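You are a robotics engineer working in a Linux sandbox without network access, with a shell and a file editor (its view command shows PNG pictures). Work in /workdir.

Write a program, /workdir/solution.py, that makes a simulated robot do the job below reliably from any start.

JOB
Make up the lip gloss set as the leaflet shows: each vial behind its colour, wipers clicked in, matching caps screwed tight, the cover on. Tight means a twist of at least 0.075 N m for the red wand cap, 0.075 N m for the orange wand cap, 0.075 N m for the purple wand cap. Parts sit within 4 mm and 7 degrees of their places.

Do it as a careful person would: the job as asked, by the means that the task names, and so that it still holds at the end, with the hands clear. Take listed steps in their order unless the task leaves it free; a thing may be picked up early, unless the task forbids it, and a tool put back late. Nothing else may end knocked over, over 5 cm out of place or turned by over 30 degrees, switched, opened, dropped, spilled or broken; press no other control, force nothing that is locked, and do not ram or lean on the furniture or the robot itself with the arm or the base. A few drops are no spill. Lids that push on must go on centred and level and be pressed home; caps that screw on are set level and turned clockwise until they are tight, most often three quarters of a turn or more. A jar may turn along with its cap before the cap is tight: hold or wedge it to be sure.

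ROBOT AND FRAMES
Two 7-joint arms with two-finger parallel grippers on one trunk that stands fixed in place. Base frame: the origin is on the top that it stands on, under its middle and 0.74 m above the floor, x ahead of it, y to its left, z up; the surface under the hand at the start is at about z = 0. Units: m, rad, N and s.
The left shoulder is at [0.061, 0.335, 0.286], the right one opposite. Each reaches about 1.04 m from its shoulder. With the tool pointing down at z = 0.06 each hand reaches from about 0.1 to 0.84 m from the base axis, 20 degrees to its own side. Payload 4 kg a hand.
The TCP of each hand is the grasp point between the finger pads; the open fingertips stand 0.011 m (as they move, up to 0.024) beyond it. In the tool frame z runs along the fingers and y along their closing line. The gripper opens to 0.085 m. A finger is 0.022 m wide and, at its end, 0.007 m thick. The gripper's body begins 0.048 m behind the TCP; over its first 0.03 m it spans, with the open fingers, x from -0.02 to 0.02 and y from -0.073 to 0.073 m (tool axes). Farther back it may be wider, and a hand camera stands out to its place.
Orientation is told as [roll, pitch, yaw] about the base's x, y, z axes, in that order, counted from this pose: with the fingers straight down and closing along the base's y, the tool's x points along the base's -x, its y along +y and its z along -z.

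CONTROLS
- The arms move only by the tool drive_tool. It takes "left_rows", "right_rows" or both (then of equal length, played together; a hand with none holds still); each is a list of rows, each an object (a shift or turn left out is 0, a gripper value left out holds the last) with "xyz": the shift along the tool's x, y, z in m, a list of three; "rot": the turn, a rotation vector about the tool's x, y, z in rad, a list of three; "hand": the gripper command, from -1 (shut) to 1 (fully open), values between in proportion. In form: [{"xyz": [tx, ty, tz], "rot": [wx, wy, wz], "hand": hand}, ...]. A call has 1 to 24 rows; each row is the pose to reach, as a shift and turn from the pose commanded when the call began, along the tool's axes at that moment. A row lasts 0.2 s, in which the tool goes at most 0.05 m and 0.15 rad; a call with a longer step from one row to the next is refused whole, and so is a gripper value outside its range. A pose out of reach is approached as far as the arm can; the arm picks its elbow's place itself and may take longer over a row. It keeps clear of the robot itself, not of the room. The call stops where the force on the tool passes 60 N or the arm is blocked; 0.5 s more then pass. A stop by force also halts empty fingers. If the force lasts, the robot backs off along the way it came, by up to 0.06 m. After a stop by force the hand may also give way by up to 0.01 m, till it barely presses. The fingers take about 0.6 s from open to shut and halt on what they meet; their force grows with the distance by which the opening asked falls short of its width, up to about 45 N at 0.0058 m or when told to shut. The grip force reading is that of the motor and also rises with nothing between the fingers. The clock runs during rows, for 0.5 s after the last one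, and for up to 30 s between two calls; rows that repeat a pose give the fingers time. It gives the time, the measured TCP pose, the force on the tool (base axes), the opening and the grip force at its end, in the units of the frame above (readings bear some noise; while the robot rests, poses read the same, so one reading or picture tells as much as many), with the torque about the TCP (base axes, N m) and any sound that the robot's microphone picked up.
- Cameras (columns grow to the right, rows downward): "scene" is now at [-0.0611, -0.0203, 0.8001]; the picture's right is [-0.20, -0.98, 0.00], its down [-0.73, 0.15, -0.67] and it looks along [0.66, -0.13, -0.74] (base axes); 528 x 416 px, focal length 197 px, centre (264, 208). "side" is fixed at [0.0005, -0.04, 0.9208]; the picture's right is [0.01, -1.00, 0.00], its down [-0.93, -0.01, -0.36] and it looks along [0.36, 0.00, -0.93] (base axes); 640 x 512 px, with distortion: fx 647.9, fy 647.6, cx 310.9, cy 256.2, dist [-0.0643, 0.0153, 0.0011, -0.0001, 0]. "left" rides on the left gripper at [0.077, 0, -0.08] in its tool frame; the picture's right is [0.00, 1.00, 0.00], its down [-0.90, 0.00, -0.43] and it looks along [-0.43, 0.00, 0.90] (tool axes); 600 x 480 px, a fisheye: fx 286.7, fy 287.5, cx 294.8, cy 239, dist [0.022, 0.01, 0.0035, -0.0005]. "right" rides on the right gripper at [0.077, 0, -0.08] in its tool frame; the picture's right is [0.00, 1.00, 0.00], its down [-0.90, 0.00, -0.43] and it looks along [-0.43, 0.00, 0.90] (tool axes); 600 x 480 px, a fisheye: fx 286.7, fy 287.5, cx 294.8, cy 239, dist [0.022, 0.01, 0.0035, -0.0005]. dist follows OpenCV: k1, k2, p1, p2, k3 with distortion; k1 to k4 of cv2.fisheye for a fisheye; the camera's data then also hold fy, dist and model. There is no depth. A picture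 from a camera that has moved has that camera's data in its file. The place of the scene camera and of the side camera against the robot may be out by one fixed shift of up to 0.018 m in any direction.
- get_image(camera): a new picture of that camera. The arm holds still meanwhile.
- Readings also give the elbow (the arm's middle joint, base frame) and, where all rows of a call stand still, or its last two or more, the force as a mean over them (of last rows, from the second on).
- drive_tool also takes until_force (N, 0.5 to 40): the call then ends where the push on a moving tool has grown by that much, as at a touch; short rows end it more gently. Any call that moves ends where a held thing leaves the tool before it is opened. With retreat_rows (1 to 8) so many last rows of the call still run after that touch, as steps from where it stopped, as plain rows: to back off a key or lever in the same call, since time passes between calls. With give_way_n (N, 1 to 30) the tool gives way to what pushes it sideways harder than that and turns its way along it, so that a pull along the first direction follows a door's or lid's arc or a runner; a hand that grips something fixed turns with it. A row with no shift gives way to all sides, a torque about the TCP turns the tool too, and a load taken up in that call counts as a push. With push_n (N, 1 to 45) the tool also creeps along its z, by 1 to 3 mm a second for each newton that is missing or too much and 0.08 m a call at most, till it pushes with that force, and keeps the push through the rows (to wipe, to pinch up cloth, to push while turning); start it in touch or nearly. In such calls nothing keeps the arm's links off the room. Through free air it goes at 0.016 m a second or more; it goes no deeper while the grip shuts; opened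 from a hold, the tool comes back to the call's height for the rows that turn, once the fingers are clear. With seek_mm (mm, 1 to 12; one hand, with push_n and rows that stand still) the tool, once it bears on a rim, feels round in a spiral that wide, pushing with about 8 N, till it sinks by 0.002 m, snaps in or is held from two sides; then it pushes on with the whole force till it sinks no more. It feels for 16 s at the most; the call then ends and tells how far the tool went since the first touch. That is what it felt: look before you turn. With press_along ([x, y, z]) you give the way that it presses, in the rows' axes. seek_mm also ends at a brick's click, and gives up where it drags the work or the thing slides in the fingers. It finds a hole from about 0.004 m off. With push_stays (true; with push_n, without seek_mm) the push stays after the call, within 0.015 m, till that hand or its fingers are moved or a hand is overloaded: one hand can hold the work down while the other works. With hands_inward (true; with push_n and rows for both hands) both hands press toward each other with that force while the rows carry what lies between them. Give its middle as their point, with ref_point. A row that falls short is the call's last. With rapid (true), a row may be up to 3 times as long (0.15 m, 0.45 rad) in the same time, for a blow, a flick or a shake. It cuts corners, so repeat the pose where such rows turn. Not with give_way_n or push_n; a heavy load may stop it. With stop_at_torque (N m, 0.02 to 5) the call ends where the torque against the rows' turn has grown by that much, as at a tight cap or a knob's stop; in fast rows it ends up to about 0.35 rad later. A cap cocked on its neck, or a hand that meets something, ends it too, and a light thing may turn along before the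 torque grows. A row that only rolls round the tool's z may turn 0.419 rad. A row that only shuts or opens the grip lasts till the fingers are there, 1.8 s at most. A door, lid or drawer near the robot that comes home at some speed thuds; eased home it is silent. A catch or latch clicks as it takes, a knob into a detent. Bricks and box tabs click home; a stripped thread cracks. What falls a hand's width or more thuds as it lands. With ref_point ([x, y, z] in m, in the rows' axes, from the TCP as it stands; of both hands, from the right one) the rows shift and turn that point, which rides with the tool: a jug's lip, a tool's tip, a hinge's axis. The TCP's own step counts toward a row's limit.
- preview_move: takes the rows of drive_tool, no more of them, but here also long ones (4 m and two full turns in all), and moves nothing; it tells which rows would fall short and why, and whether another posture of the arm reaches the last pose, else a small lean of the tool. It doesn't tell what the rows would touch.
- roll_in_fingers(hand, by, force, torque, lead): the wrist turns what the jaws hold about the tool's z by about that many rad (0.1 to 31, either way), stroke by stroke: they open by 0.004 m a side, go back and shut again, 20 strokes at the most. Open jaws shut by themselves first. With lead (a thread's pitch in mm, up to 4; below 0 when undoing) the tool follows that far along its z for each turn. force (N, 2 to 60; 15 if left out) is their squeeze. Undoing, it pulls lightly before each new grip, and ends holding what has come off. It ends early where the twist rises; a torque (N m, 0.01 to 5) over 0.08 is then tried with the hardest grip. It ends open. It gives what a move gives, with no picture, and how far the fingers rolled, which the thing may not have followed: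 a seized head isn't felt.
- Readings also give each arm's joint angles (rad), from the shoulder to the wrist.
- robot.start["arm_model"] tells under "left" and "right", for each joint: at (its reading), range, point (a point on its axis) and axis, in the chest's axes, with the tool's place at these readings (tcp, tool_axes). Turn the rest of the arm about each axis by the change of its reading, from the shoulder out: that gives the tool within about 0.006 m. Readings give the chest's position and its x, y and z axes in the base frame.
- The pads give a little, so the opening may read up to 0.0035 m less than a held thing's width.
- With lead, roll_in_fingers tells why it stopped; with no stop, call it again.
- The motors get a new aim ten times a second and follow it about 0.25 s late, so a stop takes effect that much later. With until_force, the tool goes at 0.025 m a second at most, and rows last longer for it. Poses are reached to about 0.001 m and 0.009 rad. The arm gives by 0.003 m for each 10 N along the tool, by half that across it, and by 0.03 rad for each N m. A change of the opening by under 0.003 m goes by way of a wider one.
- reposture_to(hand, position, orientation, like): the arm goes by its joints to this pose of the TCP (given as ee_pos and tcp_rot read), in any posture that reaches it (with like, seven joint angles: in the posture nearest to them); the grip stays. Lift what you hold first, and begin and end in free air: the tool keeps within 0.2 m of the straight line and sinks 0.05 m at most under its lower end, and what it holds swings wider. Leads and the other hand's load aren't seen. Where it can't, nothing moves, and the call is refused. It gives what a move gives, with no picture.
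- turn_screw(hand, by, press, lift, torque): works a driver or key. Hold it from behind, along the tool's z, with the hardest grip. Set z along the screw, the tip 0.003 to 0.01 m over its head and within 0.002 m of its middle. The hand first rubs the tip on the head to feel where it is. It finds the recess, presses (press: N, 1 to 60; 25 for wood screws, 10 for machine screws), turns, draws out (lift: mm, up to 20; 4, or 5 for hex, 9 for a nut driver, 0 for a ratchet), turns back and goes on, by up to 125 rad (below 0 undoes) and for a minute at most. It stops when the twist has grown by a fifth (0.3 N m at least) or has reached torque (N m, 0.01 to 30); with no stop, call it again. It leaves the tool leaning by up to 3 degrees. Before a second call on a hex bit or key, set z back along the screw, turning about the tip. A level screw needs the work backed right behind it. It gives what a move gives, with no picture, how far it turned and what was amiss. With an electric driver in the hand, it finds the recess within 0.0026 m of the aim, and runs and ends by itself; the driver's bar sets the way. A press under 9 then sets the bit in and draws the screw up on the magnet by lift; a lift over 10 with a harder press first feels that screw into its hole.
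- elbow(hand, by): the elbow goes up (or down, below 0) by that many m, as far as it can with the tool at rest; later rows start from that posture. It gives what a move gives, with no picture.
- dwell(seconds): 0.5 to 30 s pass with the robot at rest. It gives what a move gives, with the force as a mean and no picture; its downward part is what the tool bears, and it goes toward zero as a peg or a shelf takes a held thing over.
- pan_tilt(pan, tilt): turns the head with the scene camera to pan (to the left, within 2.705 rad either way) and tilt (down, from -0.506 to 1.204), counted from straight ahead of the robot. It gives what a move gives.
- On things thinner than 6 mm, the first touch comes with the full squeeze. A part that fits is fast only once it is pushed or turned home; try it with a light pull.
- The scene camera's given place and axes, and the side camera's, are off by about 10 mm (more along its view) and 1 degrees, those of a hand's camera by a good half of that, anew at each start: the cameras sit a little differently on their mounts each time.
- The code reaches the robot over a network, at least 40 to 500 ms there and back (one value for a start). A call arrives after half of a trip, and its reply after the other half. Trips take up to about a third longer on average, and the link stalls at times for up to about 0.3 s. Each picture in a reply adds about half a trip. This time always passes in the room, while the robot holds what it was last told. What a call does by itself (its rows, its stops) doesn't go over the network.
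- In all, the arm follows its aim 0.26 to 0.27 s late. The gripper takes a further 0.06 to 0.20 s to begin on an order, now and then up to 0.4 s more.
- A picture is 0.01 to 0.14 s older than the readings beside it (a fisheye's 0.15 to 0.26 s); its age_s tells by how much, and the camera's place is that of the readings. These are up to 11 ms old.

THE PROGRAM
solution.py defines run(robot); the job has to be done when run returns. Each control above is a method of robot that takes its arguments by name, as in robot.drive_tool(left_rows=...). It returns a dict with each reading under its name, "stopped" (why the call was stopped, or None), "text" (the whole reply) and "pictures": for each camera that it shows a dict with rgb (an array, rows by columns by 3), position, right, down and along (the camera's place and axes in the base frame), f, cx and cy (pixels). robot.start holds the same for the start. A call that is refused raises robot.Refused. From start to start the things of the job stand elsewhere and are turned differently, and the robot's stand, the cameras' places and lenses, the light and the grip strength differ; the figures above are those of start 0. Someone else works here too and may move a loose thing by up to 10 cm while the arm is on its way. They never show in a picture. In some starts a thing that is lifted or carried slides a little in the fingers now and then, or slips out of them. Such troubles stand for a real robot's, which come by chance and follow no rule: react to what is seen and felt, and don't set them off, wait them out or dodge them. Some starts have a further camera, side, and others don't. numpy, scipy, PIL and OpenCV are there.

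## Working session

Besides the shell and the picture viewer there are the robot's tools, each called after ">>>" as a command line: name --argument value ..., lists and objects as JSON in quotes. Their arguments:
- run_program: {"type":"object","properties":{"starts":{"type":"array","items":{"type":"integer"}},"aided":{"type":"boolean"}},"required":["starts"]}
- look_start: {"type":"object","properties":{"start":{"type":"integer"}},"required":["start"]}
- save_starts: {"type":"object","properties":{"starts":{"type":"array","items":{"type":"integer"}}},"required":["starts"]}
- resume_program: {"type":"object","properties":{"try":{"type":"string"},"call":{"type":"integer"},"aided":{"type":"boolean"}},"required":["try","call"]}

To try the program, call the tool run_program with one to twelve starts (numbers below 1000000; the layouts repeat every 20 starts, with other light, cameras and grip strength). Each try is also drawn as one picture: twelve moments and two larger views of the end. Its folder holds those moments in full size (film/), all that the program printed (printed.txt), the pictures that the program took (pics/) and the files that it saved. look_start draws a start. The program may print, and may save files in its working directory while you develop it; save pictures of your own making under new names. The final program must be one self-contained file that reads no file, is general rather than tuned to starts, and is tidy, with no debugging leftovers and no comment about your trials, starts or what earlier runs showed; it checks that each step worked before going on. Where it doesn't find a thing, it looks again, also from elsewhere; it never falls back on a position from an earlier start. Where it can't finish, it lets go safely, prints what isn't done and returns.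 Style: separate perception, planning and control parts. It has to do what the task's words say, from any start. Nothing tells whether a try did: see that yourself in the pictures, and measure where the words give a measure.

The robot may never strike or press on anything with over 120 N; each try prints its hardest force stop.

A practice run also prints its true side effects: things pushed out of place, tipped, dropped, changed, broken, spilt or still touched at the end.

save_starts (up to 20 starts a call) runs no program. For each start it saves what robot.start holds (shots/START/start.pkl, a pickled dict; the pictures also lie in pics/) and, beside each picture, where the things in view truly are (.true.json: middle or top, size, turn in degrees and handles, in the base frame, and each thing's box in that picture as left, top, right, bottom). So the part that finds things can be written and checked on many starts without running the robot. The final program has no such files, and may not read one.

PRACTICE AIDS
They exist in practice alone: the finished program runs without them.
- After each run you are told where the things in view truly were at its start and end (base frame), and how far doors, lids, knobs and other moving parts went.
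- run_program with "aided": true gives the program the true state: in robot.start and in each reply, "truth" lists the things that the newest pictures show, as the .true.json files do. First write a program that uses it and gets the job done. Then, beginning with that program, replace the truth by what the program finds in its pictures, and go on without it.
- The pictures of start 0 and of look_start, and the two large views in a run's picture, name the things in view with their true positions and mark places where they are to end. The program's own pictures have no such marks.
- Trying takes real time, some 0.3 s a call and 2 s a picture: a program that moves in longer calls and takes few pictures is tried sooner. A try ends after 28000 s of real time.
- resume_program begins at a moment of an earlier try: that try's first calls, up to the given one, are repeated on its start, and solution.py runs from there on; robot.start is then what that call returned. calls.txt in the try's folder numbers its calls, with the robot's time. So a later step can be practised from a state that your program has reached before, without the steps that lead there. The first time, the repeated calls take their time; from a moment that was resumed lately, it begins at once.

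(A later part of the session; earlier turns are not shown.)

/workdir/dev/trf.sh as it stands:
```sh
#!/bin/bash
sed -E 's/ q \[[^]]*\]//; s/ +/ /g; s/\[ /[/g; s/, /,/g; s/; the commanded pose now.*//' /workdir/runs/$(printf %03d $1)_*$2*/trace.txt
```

```bash
cd /workdir/dev; wc -l p*.py; tail -qn1 ../runs/013*/trace.txt; ./trf.sh 13 start0 | grep -vE "move>reposture|PIC" | sed -n '1,75p' | cut -c1-250
```

```text
  228 p0_head.py
  318 p1_see.py
  302 p2_find.py
  126 p3_scene.py
  398 p4_plan.py
  189 p5_ctrl.py
  358 p6_job.py
 1919 total
END real 1196 cpu 111
END real 1550 cpu 109
END real 857 cpu 103
#1 t=2 unfold>reposture L [299.9 96.7 180.3] [0.0,-0.002,0.0] F [0.5,0.1,0.4] T [0.03,-0.01,-0.01] w 85.1 0.0 | 
#2 t=11 unfold>reposture L [309.9 419.8 169.9] [-0.002,-0.004,-2.004] F [0.2,-0.3,-0.4] T [0.0,0.0,-0.02] w 85.1 0.0 | 
#3 t=13 unfold>reposture R [300.4 -329.1 179.8] [-0.003,0.003,0.0] F [0.5,0.0,0.5] T [0.01,-0.02,-0.01] w 85.2 0.0 | 
#4 t=22 unfold>reposture R [309.8 -420.1 169.9] [-0.002,0.004,1.999] F [0.5,0.1,0.0] T [0.0,-0.01,0.01] w 85.2 0.2 | 
 LOC leaflet [0,1,2,3,4,5] True sup 0.75 0.0s [522.5 17.3 0. ] [-0. -0. -0.1] ERR [1. -2.9 0. ] yaw -90.0 tilt 0
 LOC red vial [0,1,2,3,4,5] True sup 0.80 1.7s [429.6 255. 8.9] [0. -0. 6.] ERR [0.6 -0. -0.1] yaw -86.0 tilt 0
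 LOC orange vial [0,1,2,3,4,5] True sup 0.90 1.4s [433.4 200.1 9.3] [0. -0. 4.9] ERR [0.4 0.1 0.3] yaw -86.0 tilt 0
 LOC purple vial [0,1,2,3,4,5] True sup 0.76 1.2s [425.4 309.9 8.8] [0. -0. 5.4] ERR [0.4 -0.1 -0.2] yaw -86.0 tilt 0
 LOC red cap [0,1,2,3,4,5] True sup 0.93 0.4s [299.8 -256.9 64.4] [-0. -0. 0.] ERR [-0.2 0.1 -0.3] yaw -116.0 tilt 0
 LOC orange cap [0,1,2,3,4,5] True sup 0.68 2.6s [337.6 -135. 63.7] [0. -0. 0.] ERR [-0.4 0. 0. ] yaw -26.0 tilt 2
 LOC purple cap [0,1,2,3,4,5] True sup 0.90 0.3s [323.9 -207.9 64.4] [-0. 0. 0.] ERR [-0.1 -0.9 -0.3] yaw -116.0 tilt 0
 LOC wiper [0,1,2,3,4,5] True sup 1.00 7.1s [356.1 205.5 9.3] [0. 0. 0.] ERR [0.1 -0.5 -0.2] yaw -143.0 tilt 0
 LOC wiper [0,1,2,3,4,5] True sup 1.00 7.9s [348.1 245. 9.1] [0. -0. -0.] ERR [0.1 -0. -0.4] yaw -131.0 tilt 0
 LOC wiper [0,1,2,3,4,5] True sup 1.00 8.8s [344.7 305. 8.8] [0. -0. -0.] ERR [0.7 -0. -0.7] yaw 153.0 tilt 0
 LOC cover [0,1,2,3,4,5] True sup 0.84 4.1s [409.1 -249.3 9.1] [-0. -0. 63.9] ERR [0.1 -0.3 0.1] yaw -116.0 tilt 0
 LOC vial board [0,1,2,3,4,5] True sup 0.97 3.0s [394.8 252.6 -0. ] [0. -0. -85.8] ERR [0.8 0.6 -9. ] yaw -86.0 tilt 0
 LOC wand board [0,1,2,3,4,5] True sup 0.81 3.3s [364.1 -227.7 0. ] [0. -0. 64.2] ERR [0.1 -0.7 -32. ] yaw -116.0 tilt 0
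 LOC red vial [22,23] True sup 0.87 0.1s [429.1 254.9 9.1] [0. 0. 5.1] ERR [0.1 -0.1 0.1] yaw -86.0 tilt 0
#54 t=172 fit_vial>take>set_opening L [429.5 255.1 138. ] [-0.004,0.0,1.665] F [-0.2,-0.4,-0.2] T [-0.01,0.02,0.0] w 35.8 0.0 | 
#55 t=174 fit_vial>take>descend>glide {'until_force': 4} L [428.3 255. 115.5] [-0.002,0.0,1.656] F [-0.9,0.1,0.1] T [-0.01,-0.01,0.01] w 35.8 0.0 | 
 CONF red vial True sup 0.94/90 [429. 254.9 9. ] [0. 0. 4.6] ERR [0. -0.1 0. ] yaw -86.0 tilt 0
#57 t=178 fit_vial>take>descend>glide {'until_force': 4} L [428.3 254.7 64.5] [0.002,-0.002,1.656] F [0.4,0.9,0.0] T [0.0,0.0,0.02] w 35.8 0.0 | 
#58 t=179 fit_vial>take>settle L [428.8 255.2 64.8] [0.002,-0.002,1.656] F [0.1,-0.1,-0.8] T [-0.04,-0.02,0.02] w 35.8 0.0 | 
#59 t=180 fit_vial>take>grasp>set_opening L [428.8 255. 64.9] [0.002,0.0,1.656] F [0.0,0.0,0.2] T [0.01,-0.03,-0.03] w 21.8 21.7 | 
#60 t=182 fit_vial>take>glide L [428.6 255. 83.8] [0.0,-0.002,1.656] F [0.6,0.1,-1.5] T [0.01,0.0,-0.02] w 21.8 21.8 | 
#61 t=185 fit_vial>insert>hover>move>glide L [429.8 255.6 183.2] [0.0,-0.002,1.656] F [0.2,-0.3,-0.5] T [0.0,-0.05,0.02] w 21.8 21.2 | 
#63 t=194 fit_vial>insert>hover>feel {'until_force': 4} L [463. 1.7 99.4] [0.0,-0.001,2.492] F [-0.3,0.9,0.4] T [-0.01,0.01,-0.04] w 21.8 21.4 | 
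 HELD red vial sup 0.82/76 moved [-0. 2.3 -2.6] [-0.8 -0. 0. ] ERR [-2.2 1.3 -3.1] yaw -37.0 tilt 0
 CONF stand True sup 0.82/124 [430.7 26.1 0. ] [0. 0. 142.9] ERR [-0.3 0.1 0. ] yaw 143.0 tilt 0
#65 t=196 fit_vial>insert>feel {'until_force': 4} L [466.3 -0.3 93.1] [0.004,-0.009,2.493] F [1.7,-0.5,-0.4] T [0.01,0.01,-0.02] w 21.8 21.1 | 
#66 t=197 fit_vial>insert>settle L [466.2 -0.5 91.9] [0.004,-0.009,2.493] F [0.6,-0.7,0.2] T [0.0,-0.01,-0.01] w 21.8 21.4 | 
#67 t=198 fit_vial>insert>settle L [466.3 -0.7 92.8] [0.004,-0.009,2.493] F [0.6,-0.2,0.1] T [-0.02,-0.01,0.0] w 21.8 21.3 | 
#68 t=200 fit_vial>insert>feel {'until_force': 4} L [466.8 -0.7 85.9] [0.004,-0.009,2.493] F [-0.8,0.2,0.7] T [0.0,-0.03,-0.01] w 21.8 21.8 | stopped in row 9 (left hand): the force on the tool changed by as much as was asked
#69 t=202 fit_vial>insert>hover>move>glide L [467.2 -1.8 185.3] [0.0,-0.016,2.492] F [1.0,-0.1,-0.1] T [0.0,-0.01,0.0] w 21.8 21.5 | 
#70 t=207 fit_vial>insert>hover>feel {'until_force': 4} L [466.7 -1.8 102. ] [0.0,-0.016,2.492] F [0.3,-1.0,0.3] T [-0.01,0.0,0.01] w 21.8 21.1 | 
 HELD red vial sup 0.80/76 moved [-0. 0. -0.] [-0. -0. -0.] ERR [-1.8 1. -2.4] yaw -37.0 tilt 1
 CONF stand True sup 0.76/120 [430.7 26.1 0. ] [0. 0. 142.9] ERR [-0.3 0.1 0. ] yaw 143.0 tilt 0
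#72 t=209 fit_vial>insert>feel {'until_force': 4} L [466.8 -0.8 92.6] [0.0,-0.016,2.492] F [0.3,0.0,-0.2] T [0.02,-0.01,-0.01] w 21.8 21.0 | 
#73 t=210 fit_vial>insert>settle L [467.7 -0.1 92.2] [0.0,-0.016,2.492] F [-0.2,0.0,-0.2] T [0.01,0.01,0.03] w 21.8 20.9 | 
#74 t=211 fit_vial>insert>settle L [467.7 -0.1 92.3] [0.0,-0.016,2.492] F [0.4,-0.1,-0.2] T [0.0,0.02,0.0] w 21.8 21.8 | 
#75 t=212 fit_vial>insert>settle L [466.7 -0.8 92.1] [0.0,-0.016,2.492] F [-0.1,-0.1,0.3] T [-0.02,-0.01,-0.01] w 21.8 21.8 | 
#76 t=213 fit_vial>insert>settle L [467.7 -0.1 93.3] [0.0,-0.016,2.492] F [-0.3,-0.1,-0.7] T [-0.01,-0.01,0.01] w 21.8 21.2 | 
#77 t=216 fit_vial>insert>feel {'until_force': 4} L [468. -0.5 85.8] [0.0,-0.016,2.492] F [0.5,0.8,1.6] T [-0.02,-0.01,-0.02] w 21.8 21.5 | stopped in row 9 (left hand): the force on the tool changed by as much as was asked
#78 t=218 fit_vial>insert>hover>move>glide L [467.1 -0.5 185.7] [0.0,-0.016,2.492] F [0.6,-0.2,-0.4] T [0.0,0.0,0.01] w 21.8 21.9 | 
#79 t=222 fit_vial>insert>hover>feel {'until_force': 4} L [466.5 -1. 102.8] [0.0,-0.016,2.501] F [-0.1,0.2,0.1] T [0.0,-0.04,-0.01] w 21.8 21.5 | 
 HELD red vial sup 0.82/76 moved [-0. 0. 0.] [0. -0. 0.] ERR [-2. 1.8 -2.6] yaw -37.0 tilt 1
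 CONF stand True sup 0.78/120 [430.7 26.1 0. ] [0. 0. 142.9] ERR [-0.3 0.1 0. ] yaw 143.0 tilt 0
#81 t=225 fit_vial>insert>feel {'until_force': 4} L [466.6 -0.8 92.8] [0.0,-0.016,2.501] F [-0.5,-0.9,-0.4] T [0.01,0.0,0.05] w 21.8 21.6 | 
#82 t=226 fit_vial>insert>settle L [466.3 -2.2 92.8] [0.0,-0.016,2.501] F [0.0,-0.7,-0.6] T [-0.03,-0.02,0.04] w 21.8 21.4 | 
#83 t=228 fit_vial>insert>feel {'until_force': 4} L [465.6 -3.2 85.9] [0.0,-0.016,2.501] F [-1.1,0.3,0.8] T [-0.02,0.0,0.0] w 21.8 21.9 | stopped in row 8 (left hand): the force on the tool changed by as much as was asked
#84 t=230 fit_vial>insert>hover>move>glide L [465.9 -2.3 185.1] [0.0,-0.016,2.501] F [-0.3,0.8,-0.8] T [0.06,0.03,-0.01] w 21.8 21.6 | 
#85 t=235 fit_vial>insert>hover>feel {'until_force': 4} L [466.7 -0.6 102.3] [0.0,-0.016,2.493] F [-0.4,-0.5,0.3] T [0.01,0.02,0.03] w 21.8 21.5 | 
 HELD red vial sup 0.78/76 moved [-0. 0. -0.] [-0. -0. -0.] ERR [-2.8 2.2 -3.1] yaw -37.0 tilt 1
 CONF stand True sup 0.76/120 [430.7 26.1 0. ] [0. 0. 142.9] ERR [-0.3 0.1 0. ] yaw 143.0 tilt 0
#87 t=237 fit_vial>insert>feel {'until_force': 4} L [465.9 -0.6 91.5] [0.0,-0.016,2.493] F [0.0,-0.5,-0.2] T [0.01,0.0,0.04] w 21.8 21.9 | 
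#88 t=239 fit_vial>insert>feel {'until_force': 4} L [465.2 -0.2 84.7] [0.0,-0.016,2.493] F [0.7,-0.3,0.3] T [0.01,0.02,0.0] w 21.8 21.3 | stopped in row 9 (left hand): the force on the tool changed by as much as was asked
#89 t=242 fit_vial>insert>hover>move>glide L [466. 0.6 186. ] [0.0,-0.016,2.493] F [-0.1,-0.3,-0.3] T [0.02,0.03,0.0] w 21.8 21.9 | 
#90 t=246 fit_vial>insert>hover>feel {'until_force': 4} L [466.6 -0.5 102.3] [0.0,-0.016,2.493] F [-0.7,0.8,-0.2] T [-0.02,-0.03,-0.01] w 21.8 21.9 | 
 HELD red vial sup 0.76/76 moved [-0. 0. -0.] [-0. 0. -0.] ERR [-2. 1.3 -3.2] yaw -37.0 tilt 1
 CONF stand True sup 0.75/122 [430.7 26.1 0. ] [0. 0. 142.9] ERR [-0.3 0.1 0. ] yaw 143.0 tilt 0
#92 t=249 fit_vial>insert>feel {'until_force': 4} L [468.1 -1.1 92.1] [0.0,-0.016,2.493] F [-0.2,0.4,0.2] T [0.01,0.0,0.02] w 21.8 21.2 | 
#93 t=250 fit_vial>insert>settle L [467.9 -2. 93.1] [0.0,-0.016,2.493] F [0.1,0.4,0.0] T [0.03,-0.01,0.01] w 21.8 21.6 | 
#94 t=252 fit_vial>insert>feel {'until_force': 4} L [468.1 -3.1 85.8] [0.0,-0.016,2.493] F [-0.1,0.5,0.5] T [-0.01,-0.03,-0.02] w 21.8 21.1 | stopped in row 10 (left hand): the force on the tool changed by as much as was asked
#95 t=254 fit_vial>insert>hover>move>glide L [468.4 -2.1 186. ] [0.0,-0.016,2.493] F [0.7,-0.4,-0.3] T [-0.01,0.0,0.0] w 21.8 22.5 | 
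#96 t=259 fit_vial>insert>hover>feel {'until_force': 4} L [465.7 -0. 102.4] [-0.004,-0.01,2.494] F [0.3,-0.2,0.8] T [-0.04,-0.02,0.01] w 21.8 22.1 | 
 HELD red vial sup 0.79/76 moved [0. 0. 0.] [0. -0. 0.] ERR [-2.7 1.8 -3.1] yaw -37.0 tilt 1
 CONF stand True sup 0.79/122 [430.7 26.1 0. ] [0. 0. 142.9] ERR [-0.3 0.1 0. ] yaw 143.0 tilt 0
#98 t=261 fit_vial>insert>feel {'until_force': 4} L [465.4 1. 91.7] [-0.004,-0.01,2.494] F [0.3,0.5,-0.3] T [0.02,-0.04,0.0] w 21.8 21.5 | 
#99 t=262 fit_vial>insert>settle L [467.3 0.8 93.8] [-0.004,-0.009,2.494] F [-0.5,-0.5,-0.2] T [0.02,0.02,-0.03] w 21.8 21.8 | 
#100 t=263 fit_vial>insert>settle L [466.3 0.9 92.5] [-0.004,-0.009,2.494] F [-0.2,-0.5,-0.9] T [0.01,0.01,-0.02] w 21.8 21.7 | 
#101 t=265 fit_vial>insert>feel {'until_force': 4} L [466.2 1.6 85.7] [-0.004,-0.009,2.494] F [0.0,0.0,0.4] T [-0.01,-0.01,-0.01] w 21.8 22.4 | stopped in row 8 (left hand): the force on the tool changed by as much as was asked
#102 t=267 fit_vial>insert>hover>move>glide L [466.2 0.4 185.1] [-0.004,-0.009,2.494] F [-0.4,0.2,0.2] T [-0.01,-0.02,-0.01] w 21.8 21.7 | 
#103 t=272 fit_vial>insert>hover>feel {'until_force': 4} L [467. -1.8 102. ] [0.007,-0.016,2.492] F [0.2,0.2,-0.3] T [0.0,0.02,0.02] w 21.8 21.8 | 
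 HELD red vial sup 0.76/76 moved [0. 0. -0.] [-0. -0. 0.] ERR [-2.7 0.9 -2.5] yaw -37.0 tilt 1
 CONF stand True sup 0.76/119 [430.7 26.1 0. ] [0. 0. 142.9] ERR [-0.3 0.1 0. ] yaw 143.0 tilt 0
```

View /workdir/runs/013_start0/film.png

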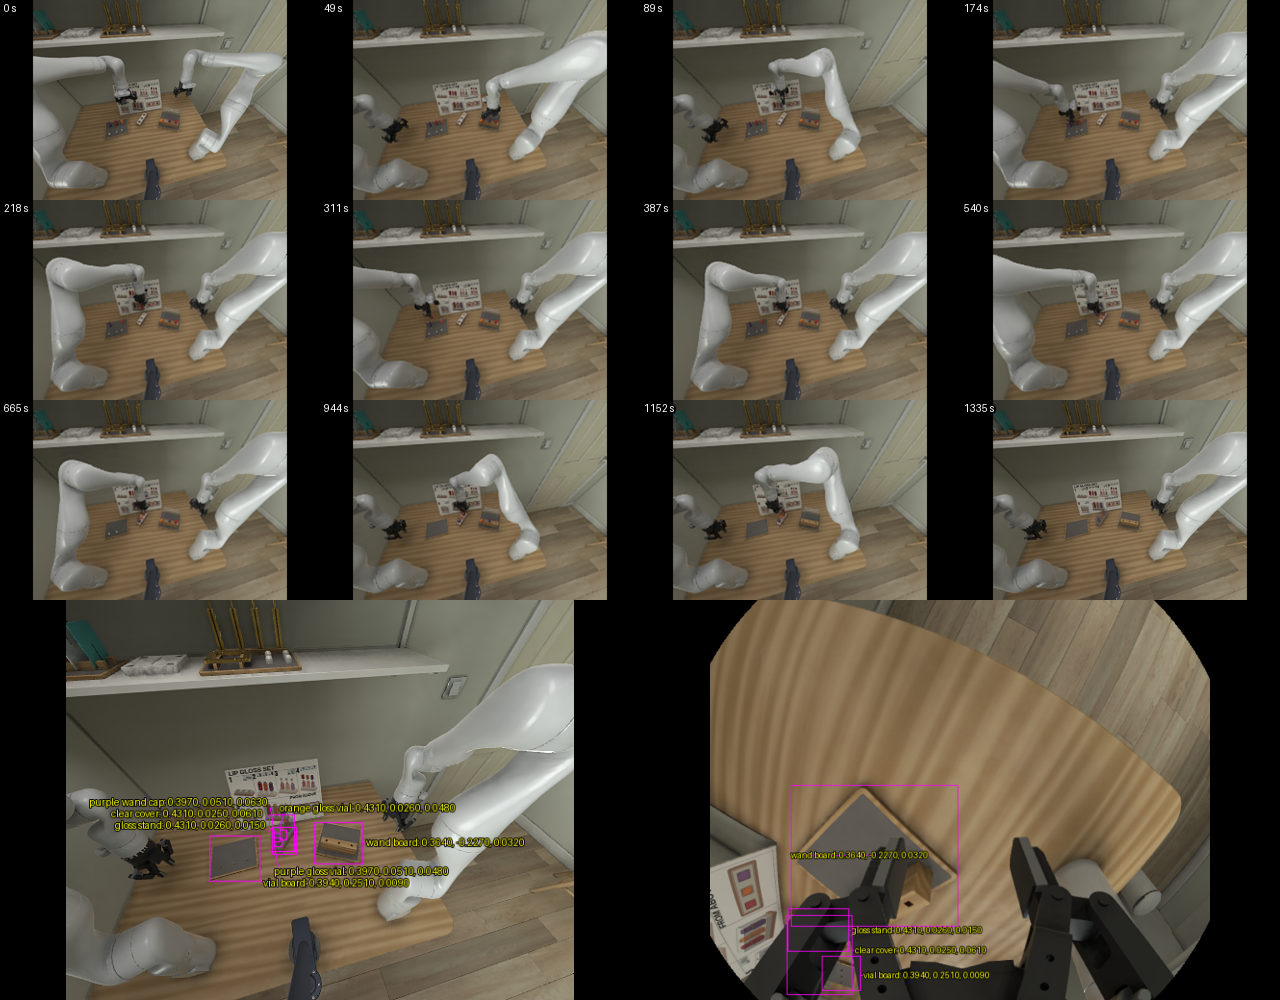

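```bash
cd /workdir; wc -l dev/p*.py dev/dbg.py; cat dev/mk.sh; cat dev/p0_head.py dev/p1_see.py
```

```text
  228 dev/p0_head.py
  318 dev/p1_see.py
  302 dev/p2_find.py
  126 dev/p3_scene.py
  398 dev/p4_plan.py
  189 dev/p5_ctrl.py
  358 dev/p6_job.py
   68 dev/dbg.py
 1987 total
#!/bin/bash
# mk.sh            -> final solution.py ; mk.sh dbg [exp.py] -> with tracing
cd /workdir/dev
if [ "$1" = dbg ]; then cat p[0-9]_*.py $2 dbg.py > ../solution.py; else cat p[0-9]_*.py > ../solution.py; fi
python3 -m py_compile ../solution.py && rm -rf ../__pycache__
"""Make up the lip gloss set: vials into the stand, wipers clicked in, caps screwed tight, cover on.

Perception fits the parts' outlines to pictures of the hand cameras, whose mounts are calibrated
on the stand.  Planning chooses the hand, the grasp and the path.  Control drives the arms.
The job ties them together and checks each step by sight and by touch.

Poses are 4 x 4 matrices in the base frame; units are m, rad and N.
"""
import copy
import itertools
from contextlib import contextmanager
from dataclasses import dataclass
from functools import cached_property, partial

import cv2
import numpy as np
from scipy.ndimage import gaussian_filter1d
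from scipy.spatial.transform import Rotation

# ======================================================================================
# Dimensions
# ======================================================================================

COLOURS = ("red", "orange", "purple")
SIDES = ("left", "right")

BOARD_TOP = 0.009
BOARD_RIM = 0.007
VIAL_FELT_HALF = (0.093, 0.073)
WAND_FELT_HALF = (0.093, 0.083)
RACK_CORNERS = ((-0.078, -0.060, 0.0), (0.078, -0.030, 0.064))

LEAFLET_HALF = 0.21
LEAFLET_HEIGHT = 0.305
LEAFLET_LEAN = np.radians(30)
LEAFLET_DEPTH = 0.193

STAND_HALF = (0.062, 0.018)
STAND_TOP = 0.030
PLINTH_HALF = (0.069, 0.025)
PLINTH_TOP = 0.012
SOCKET_HALF = 0.0115
SOCKET_FLOOR = 0.013
SOCKETS = (-0.042, 0.0, 0.042)
LABEL_LEVEL = 0.020

VIAL_HALF = 0.0109
VIAL_SHOULDER = 0.060
VIAL_HEIGHT = 0.070
NECK_RADIUS = 0.008
NECK_BORE = 0.0057

WIPER_RADIUS = 0.0072
WIPER_BORE = 0.0045
WIPER_BODY = 0.0056
WIPER_FOOT = 0.0037
WIPER_TAPER = 0.0071
WIPER_FLANGE = 0.0122
WIPER_HEIGHT = 0.015
WIPER_SEAT = 0.058

CAP_RADIUS = 0.0109
CAP_HEIGHT = 0.0306
CAP_BAND = 0.004
CAP_RESTING = 0.0656
CAP_SEAT = 0.0604
WAND_RADIUS = 0.0019
WAND_LENGTH = 0.050

COVER_HALF = (0.065, 0.021)
COVER_HEIGHT = 0.098
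BADGE_RADIUS = 0.009

FULL_OPENING = 0.085
CAMERA_PLACE = (0.077, 0.0, -0.080)
CAMERA_PITCH = np.radians(25.5)

# ======================================================================================
# Geometry
# ======================================================================================

UP = np.array([0.0, 0.0, 1.0])
TOOL_DOWN = np.diag([-1.0, 1.0, -1.0, 1.0])


def frame(position=(0, 0, 0), rotation=np.eye(3)):
    pose = np.eye(4)
    pose[:3, :3], pose[:3, 3] = rotation, position
    return pose


def shift(x=0.0, y=0.0, z=0.0):
    return frame((x, y, z))


def turn(x=0.0, y=0.0, z=0.0):
    """The turn by a rotation vector."""
    return frame(rotation=Rotation.from_rotvec([x, y, z]).as_matrix())


def inverse(pose):
    return frame(-pose[:3, :3].T @ pose[:3, 3], pose[:3, :3].T)


def apply(pose, points):
    return np.asarray(points, float) @ pose[:3, :3].T + pose[:3, 3]


def rotation_vector(pose):
    return Rotation.from_matrix(pose[:3, :3]).as_rotvec()


def nudged(pose, step):
    """The pose after a shift and a turn (six numbers) along its own axes."""
    return pose @ shift(*step[:3]) @ turn(*step[3:])


def raised(pose, height):
    return shift(z=height) @ pose


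def heading(pose):
    return np.arctan2(pose[1, 0], pose[0, 0])


def tilt(pose):
    return np.arccos(np.clip(pose[2, 2], -1, 1))


def on_table(pose):
    return shift(*pose[:2, 3]) @ turn(z=heading(pose))


def length(vectors):
    return np.linalg.norm(vectors, axis=-1)


def unit(vectors):
    return vectors / (length(vectors)[..., None] + 1e-12)


def ramp(values, low, high):
    return np.clip((values - low) / (high - low), 0, 1)


def tool_pose(position, yaw=0.0, lean=0.0, roll=0.0):
    """A tool pose counted from straight down; a positive lean brings the camera on top."""
    return frame(position, Rotation.from_euler("xyz", [roll, lean, yaw]).as_matrix()) @ TOOL_DOWN


def tool_angles(pose):
    """Yaw, lean and roll of a tool pose."""
    return Rotation.from_matrix((pose @ TOOL_DOWN)[:3, :3]).as_euler("xyz")[::-1]


def fingertip_reach(opening):
    """How far the fingertips stand beyond the TCP; they swing forward as the gripper shuts."""
    return 0.024 - 0.057 + np.sqrt(0.057 ** 2 - (opening / 2 - 0.006) ** 2)


@dataclass
class Box:
    """A box between two corners that are given in its own frame."""
    pose: np.ndarray
    low: tuple
    high: tuple

    def moved(self, pose):
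        return Box(pose @ self.pose, self.low, self.high)

    def grown(self, margin):
        return Box(self.pose, np.subtract(self.low, margin), np.add(self.high, margin))

    def corners(self):
        return apply(self.pose, list(itertools.product(*zip(self.low, self.high))))

    def distance(self, points):
        """Distance of each point from the box, below zero inside it."""
        local = apply(inverse(self.pose), points)
        beyond = np.maximum(np.subtract(self.low, local), local - self.high)
        return length(np.maximum(beyond, 0)) + np.minimum(beyond.max(-1), 0)

    def hides(self, eye, points):
        """For each point, whether the box lies between it and the eye."""
        to_local = inverse(self.pose)
        start = apply(to_local, eye)
        way = apply(to_local, points) - start + 1e-12
        first, second = (self.low - start) / way, (self.high - start) / way
        enter, leave = np.minimum(first, second).max(-1), np.maximum(first, second).min(-1)
        return (enter < leave) & (enter < 1) & (leave > 0)


def block(half_x, half_y, bottom, top):
    return Box(np.eye(4), (-half_x, -half_y, bottom), (half_x, half_y, top))


def circle(radius, z, count=28):
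    angles = np.linspace(0, 2 * np.pi, count, endpoint=False)
    return np.c_[radius * np.cos(angles), radius * np.sin(angles), np.full(count, z)]


def rectangle(half_x, half_y, z, x=0.0):
    return np.array([(x + i * half_x, j * half_y, z) for i, j in ((1, 1), (-1, 1), (-1, -1), (1, -1))])


def cylinder(radius, bottom, top):
    return np.r_[circle(radius, bottom), circle(radius, top)]


def lattice(*axes):
    return np.array(list(itertools.product(*axes)), float)


def spins(count):
    """Evenly spaced turns about the z axis."""
    return [turn(z=2 * np.pi * k / count) for k in range(count)]


def finger_boxes(opening):
    """The fingers and the gripper's palm, in the tool frame."""
    gap, tip = opening / 2, fingertip_reach(opening)
    finger = [((-0.011, gap, tip - 0.038), (0.011, gap + 0.008, tip)),
              ((-0.011, gap + 0.008, tip - 0.038), (0.011, gap + 0.016, tip - 0.018)),
              ((-0.019, gap + 0.002, -0.048), (0.019, gap + 0.036, tip - 0.036))]
    boxes = [Box(spin, *corners) for spin in spins(2) for corners in finger]
    return boxes + [block(0.02, 0.073, -0.078, -0.048)]


# ======================================================================================
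# Perception: cameras and pictures
# ======================================================================================

TABLE_COLOUR = np.array([139.0, 120.0, 92.5])
HUES = {"red": (-17, 20), "orange": (-53, -24), "purple": (32, 80)}
CUES = {"light": (0.1, 0.5, 0.4),     # brightness, with white well above wood and copper
        "grey": (-1.33, 0.0, 2.0),    # zero on wood in any light, above it on paper and felt
        "tint": (1.18, -2.0, 0.82)}   # zero on wood and on greys, above it on the gloss colours


class HandCamera:
    """A fisheye on a gripper.  Its mount and its colour balance are learnt during the run."""

    def __init__(self, picture):
        self.focal = np.array([picture["f"], picture["fy"]])
        self.centre = np.array([picture["cx"], picture["cy"]])
        self.size = picture["rgb"].shape[:2]
        self.warp = np.r_[np.asarray(picture["dist"])[::-1], 1.0]
        self.mount = shift(*CAMERA_PLACE) @ turn(y=-CAMERA_PITCH) @ turn(z=np.pi / 2)
        self.gain = None

    def balance(self, rgb):
        """Set the gains from the table's wood, which fills most of a picture from above."""
        pixels = cv2.blur(rgb[:len(rgb) * 5 // 8], (5, 5)).reshape(-1, 3) + 1.0
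        red, blue = np.log(pixels[:, [0, 2]] / pixels[:, [1]]).T
        lit = pixels[:, 1] > 30
        warmth = red - blue
        wood = lit & (abs(warmth - np.percentile(warmth[lit], 65)) < 0.15)
        level = np.median(pixels[wood, 1]) * np.exp([np.median(red[wood]), 0, np.median(blue[wood])])
        self.gain = (TABLE_COLOUR / level).astype(np.float32)

    def pixels(self, points):
        radius = length(points[..., :2]) + 1e-12
        angle = np.arctan2(radius, points[..., 2])
        scale = angle * np.polyval(self.warp, angle ** 2) / radius
        return self.centre + self.focal * points[..., :2] * scale[..., None]

    def rays(self, pixels):
        flat = (np.asarray(pixels, float) - self.centre) / self.focal
        angle = radius = length(flat)
        for _ in range(6):
            angle = radius / np.polyval(self.warp, angle ** 2)
        return np.concatenate([unit(flat) * np.sin(angle)[..., None], np.cos(angle)[..., None]], -1)


def sample(image, pixels):
    """Bilinear samples of an image at an array of pixel places."""
    grid = np.asarray(pixels, np.float32)
    rows = grid.reshape(len(grid), -1, 2)
    values = cv2.remap(image, rows, None, cv2.INTER_LINEAR, borderMode=cv2.BORDER_REPLICATE)
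    return values.reshape(grid.shape[:-1] + image.shape[2:])


class Viewpoint:
    """A hand camera at a tool pose, with the hand and its load in front of it."""

    def __init__(self, camera, tool, opening, load=()):
        self.camera, self.tool, self.opening = camera, tool, opening
        self.hand = [box.grown(0.0005).moved(tool) for box in finger_boxes(opening)]
        self.load = [box.moved(tool) for box in load]

    @property
    def pose(self):
        return self.tool @ self.camera.mount

    @property
    def eye(self):
        return self.pose[:3, 3]

    def project(self, points):
        return self.camera.pixels(apply(inverse(self.pose), points))

    def rays(self, pixels):
        return self.camera.rays(pixels) @ self.pose[:3, :3].T

    def shows(self, points, screens=()):
        """For each point, whether it is in the picture and behind neither the hand nor a screen."""
        pixels = self.project(points)
        rows, columns = self.camera.size
        seen = ((pixels > 4) & (pixels < (columns - 5, 0.88 * rows))).all(-1)
        seen &= length((pixels - self.camera.centre) / self.camera.focal) < 1.1
        for box in (*self.hand, *self.load, *screens):
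            seen &= ~box.hides(self.eye, points)
        return seen


class View(Viewpoint):
    """A picture with the viewpoint that it was taken from."""

    def __init__(self, camera, rgb, tool, opening, load=()):
        super().__init__(camera, tool, opening, load)
        if camera.gain is None:
            camera.balance(rgb)
        self.rgb = rgb.astype(np.float32) * camera.gain
        self.images = {cue: self.rgb @ np.float32(weights) for cue, weights in CUES.items()}
        self.images.update(dict.fromkeys(COLOURS, self.images["tint"]), any=self.rgb)

    def unloaded(self):
        """The same view, in which the hand's load counts as hiding nothing."""
        view = copy.copy(self)
        view.load = []
        return view

    @cached_property
    def paint(self):
        """For white and for each gloss colour, how much each pixel looks like it (0 to 1)."""
        smooth = cv2.GaussianBlur(self.rgb, (0, 0), 0.7)
        logs = np.log(smooth + 3)
        red, blue = logs[..., 0] - logs[..., 1], logs[..., 2] - logs[..., 1]
        hue = np.degrees(np.arctan2(blue, red))
        vivid = ramp(red + 0.48 * blue, 0.08, 0.17) * ramp(logs.max(-1), np.log(28), np.log(40))
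        paint = {colour: vivid * ramp(hue, low - 4, low) * ramp(hue, high + 4, high)
                 for colour, (low, high) in HUES.items()}
        around = cv2.medianBlur(np.uint8(np.minimum(smooth[..., 2], 255)), 51)
        pale = (1 - vivid) * ramp(red - blue, 0.25, 0.15)
        paint["white"] = pale * ramp(smooth[..., 2] / (around + 10.0), 1.1, 1.3)
        return {name: np.float32(share) for name, share in paint.items()}

    @cached_property
    def haze(self):
        """The paints, blurred so that thin fringes fade and near misses still count."""
        return {name: cv2.GaussianBlur(share, (0, 0), 2.0) for name, share in self.paint.items()}


# ======================================================================================
# Perception: outlines and their fit to pictures
# ======================================================================================

@dataclass
class Stroke:
    """Directed edges in a thing's frame.  The cue names the image that is stronger on their
    left as seen; "any" stands for a change of colour of either sign."""
    starts: np.ndarray
    ends: np.ndarray
    cue: str

    def spread(self, counts):
        """So many points on each edge, with their directions."""
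        counts = np.clip(counts, 1, 40).astype(int)
        edge = np.repeat(np.arange(len(counts)), counts)
        share = np.concatenate([np.arange(1, count + 1) / (count + 1) for count in counts])
        ways = (self.ends - self.starts)[edge]
        return self.starts[edge] + share[:, None] * ways, ways

    def surrounds(self, eye, points):
        """For each point, whether the eye sees it inside this convex loop."""
        return ((points - eye) @ np.cross(self.ends - eye, self.starts - eye).T > 0).all(1)


def loop(corners, cue):
    return Stroke(corners, np.roll(corners, -1, 0), cue)


def silhouette(corners, eye, cue):
    """The outline of a convex body as seen from the eye."""
    along = unit(corners.mean(0) - eye)
    across = unit(np.cross(along, np.eye(3)[np.argmin(abs(along))]))
    rays = corners - eye
    flat = np.c_[rays @ across, rays @ np.cross(across, along)] / (rays @ along)[:, None]
    return loop(corners[cv2.convexHull(np.float32(1000 * flat), returnPoints=False).ravel()], cue)


@dataclass
class Shape:
    """What a thing looks like: strokes on its top, and the joint silhouette of convex bodies,
    each given as its corners and its cue."""
    middle: tuple
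    marks: tuple = ()
    bodies: tuple = ()

    def outline(self, eye, spacing=0.0105):
        """Points at an angular spacing, their directions and the cue, for each stroke in sight."""
        rims = [silhouette(corners, eye, cue) for corners, cue in self.bodies]
        marks = self.marks if unit(eye - self.middle)[2] > 0.4 else ()
        for k, stroke in enumerate((*rims, *marks)):
            angles = length(unit(stroke.ends - eye) - unit(stroke.starts - eye))
            points, ways = stroke.spread(angles / spacing - 1)
            free = np.ones(len(points), bool)
            for rim in rims:
                if k < len(rims) and rim is not stroke:
                    free &= ~rim.surrounds(eye, points)
            yield points[free], ways[free], stroke.cue


@dataclass
class Edges:
    """Points of an outline (in the thing's frame) and the picture's edges matched to them."""
    view: View
    points: np.ndarray
    pixels: np.ndarray
    normals: np.ndarray
    found: np.ndarray

    def misses(self, pose):
        """How many pixels each point lies outside its edge."""
        return ((self.view.project(apply(pose, self.points)) - self.pixels) * self.normals).sum(1)

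    def slopes(self, pose, pivot):
        """How the misses change as the points shift and turn along the axes of a pivot pose."""
        points = apply(pose, self.points)
        moved = self.view.project(points[:, None] + 1e-5 * pivot[:3, :3].T)
        along = ((moved - self.view.project(points)[:, None]) * self.normals[:, None]).sum(-1) / 1e-5
        return np.c_[along, np.cross(apply(inverse(pivot), points), along)]


def nearest_edges(view, pixels, normals, cue, reach):
    """Along each normal, the offset of the likeliest edge within reach, and whether there is one."""
    per_pixel, margin = 4, 10
    offsets = np.arange(-int(reach * per_pixel) - margin, int(reach * per_pixel) + margin + 1) / per_pixel
    lines = pixels[:, None] + offsets[:, None] * normals[:, None]
    aside = np.c_[normals[:, 1], -normals[:, 0]][:, None]
    profiles = sum(sample(view.images[cue], lines + k * aside) for k in (-1, 0, 1)) / 3
    fall = -gaussian_filter1d(profiles, 0.65 * per_pixel, axis=1, order=1) * per_pixel
    if cue == "any":
        fall = length(fall)
    peaks = (fall >= np.roll(fall, 1, 1)) & (fall > np.roll(fall, -1, 1)) & (abs(offsets) <= reach)
    peaks &= fall > {"light": 4.0, "any": 2.5}.get(cue, 2.0)
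    if cue in COLOURS:
        paint = sample(view.paint[cue], lines)
        peaks &= np.roll(paint, 6, 1) - np.roll(paint, -margin, 1) > 0.3
    merit = peaks * np.sqrt(abs(fall)) * np.exp(-0.5 * (offsets / reach) ** 2)
    rows, best = np.arange(len(pixels)), merit.argmax(1)
    before, at, after = (fall[rows, best + k] for k in (-1, 0, 1))
    between = np.clip(0.5 * (before - after) / np.minimum(before - 2 * at + after, -1e-6), -1, 1)
    return offsets[best] + between / per_pixel, merit[rows, best] > 0


def match_edges(view, shape, pose, reach, screens=()):
    columns = [[np.zeros((0, 3))], [np.zeros((0, 2))], [np.zeros((0, 2))], [np.zeros(0, bool)]]
    for points, ways, cue in shape.outline(apply(inverse(pose), view.eye)):
        seen = view.shows(apply(pose, points), screens)
        if seen.any():
            points, ways = points[seen], ways[seen]
            pixels = view.project(apply(pose, points))
            tangents = unit(view.project(apply(pose, points + 1e-3 * ways)) - pixels)
            normals = np.c_[-tangents[:, 1], tangents[:, 0]]
            offsets, found = nearest_edges(view, pixels, normals, cue, reach)
            for column, values in zip(columns, (points, pixels + offsets[:, None] * normals, normals, found)):
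                column.append(values)
    return Edges(view, *map(np.concatenate, columns))


@dataclass
class Fit:
    """A fitted pose with the edges that each view offered."""
    pose: np.ndarray
    edges: list

    @cached_property
    def hits(self):
        """For each view, which of its outline points lie on an edge."""
        limits = [max(1.2, 0.0005 * e.view.camera.focal[0] / length(e.view.eye - self.pose[:3, 3]))
                  for e in self.edges]
        return [e.found & (abs(e.misses(self.pose)) < limit) for e, limit in zip(self.edges, limits)]

    @property
    def support(self):
        """The share of the visible outline that lies on edges."""
        hits = np.concatenate(self.hits)
        return hits.sum() / max(len(hits), 16)

    @property
    def witnesses(self):
        """How many views bear the pose out."""
        return sum(hits.sum() >= max(8, 0.4 * len(hits)) for hits in self.hits)


def freedom(across=0.02, height=1e-5, tip=1e-5, spin=0.3):
    """How far a fit may shift and turn a thing, as standard deviations along level axes."""
    return np.array([across, across, height, tip, tip, spin])


def robust_step(slopes, misses, scale, gone, allowed):
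    """One Gauss-Newton step that discounts stray edges and holds to a prior."""
    weights = 1 / (1 + (misses / scale) ** 2)
    prior = 1 / allowed ** 2
    normal = slopes.T @ (weights[:, None] * slopes) + np.diag(prior)
    return -np.linalg.solve(normal, slopes.T @ (weights * misses) + prior * gone)


def fit_shape(shape, guess, views, allowed, screens=(), reach=8.0, axes=np.eye(3)):
    """Move a shape from a guess until its outline lies on the views' edges.
    It may shift and turn about its middle, along the given axes, as far as allowed."""
    pivot = frame(apply(guess, shape.middle), axes)
    held, gone = inverse(pivot) @ guess, np.zeros(6)
    reaches = [r for r in (24, 16, 12, 8, 8, 5, 3, 2, 2) if r <= reach]
    for span in reaches:
        edges = [match_edges(view, shape, pivot @ held, span, screens) for view in views]
        for _ in range(3):
            misses = np.concatenate([e.misses(pivot @ held)[e.found] for e in edges])
            slopes = np.concatenate([e.slopes(pivot @ held, pivot)[e.found] for e in edges])
            step = robust_step(slopes, misses, max(0.4, span / 4), gone, allowed)
            pivot, gone = nudged(pivot, step), gone + step
    return Fit(pivot @ held, edges)


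def calibrate_mount(camera, shape, fits):
    """Refine a camera's mount from fits of the resting stand in single views from several poses.
    Returns the stand's pose, or None, with the mount unchanged, if the views disagree."""
    stand, first_mount = on_table(fits[-1].pose), camera.mount
    flips = [turn(z=np.pi * (np.cos(heading(fit.pose) - heading(stand)) < 0)) for fit in fits]
    edges = [match_edges(fit.edges[0].view, shape, fit.pose @ flip, 2) for fit, flip in zip(fits, flips)]
    allowed, gone = np.r_[freedom(0.1, spin=1.0), [0.02] * 6], np.zeros(12)
    for scale in (30, 10, 3, 1, 0.7, 0.5, 0.5, 0.5):
        misses = np.concatenate([e.misses(stand)[e.found] for e in edges])
        slopes = np.concatenate([np.c_[e.slopes(stand, stand), -e.slopes(stand, e.view.pose)][e.found]
                                 for e in edges])
        step = robust_step(slopes, misses, scale, gone, allowed)
        stand, camera.mount, gone = nudged(stand, step[:6]), nudged(camera.mount, step[6:]), gone + step
        if scale <= 1:
            edges = [match_edges(e.view, shape, stand, 3) for e in edges]
    if min(hits.sum() / max(len(hits), 1) for hits in Fit(stand, edges).hits) < 0.5:
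        camera.mount = first_mount
        return None
    return stand
```

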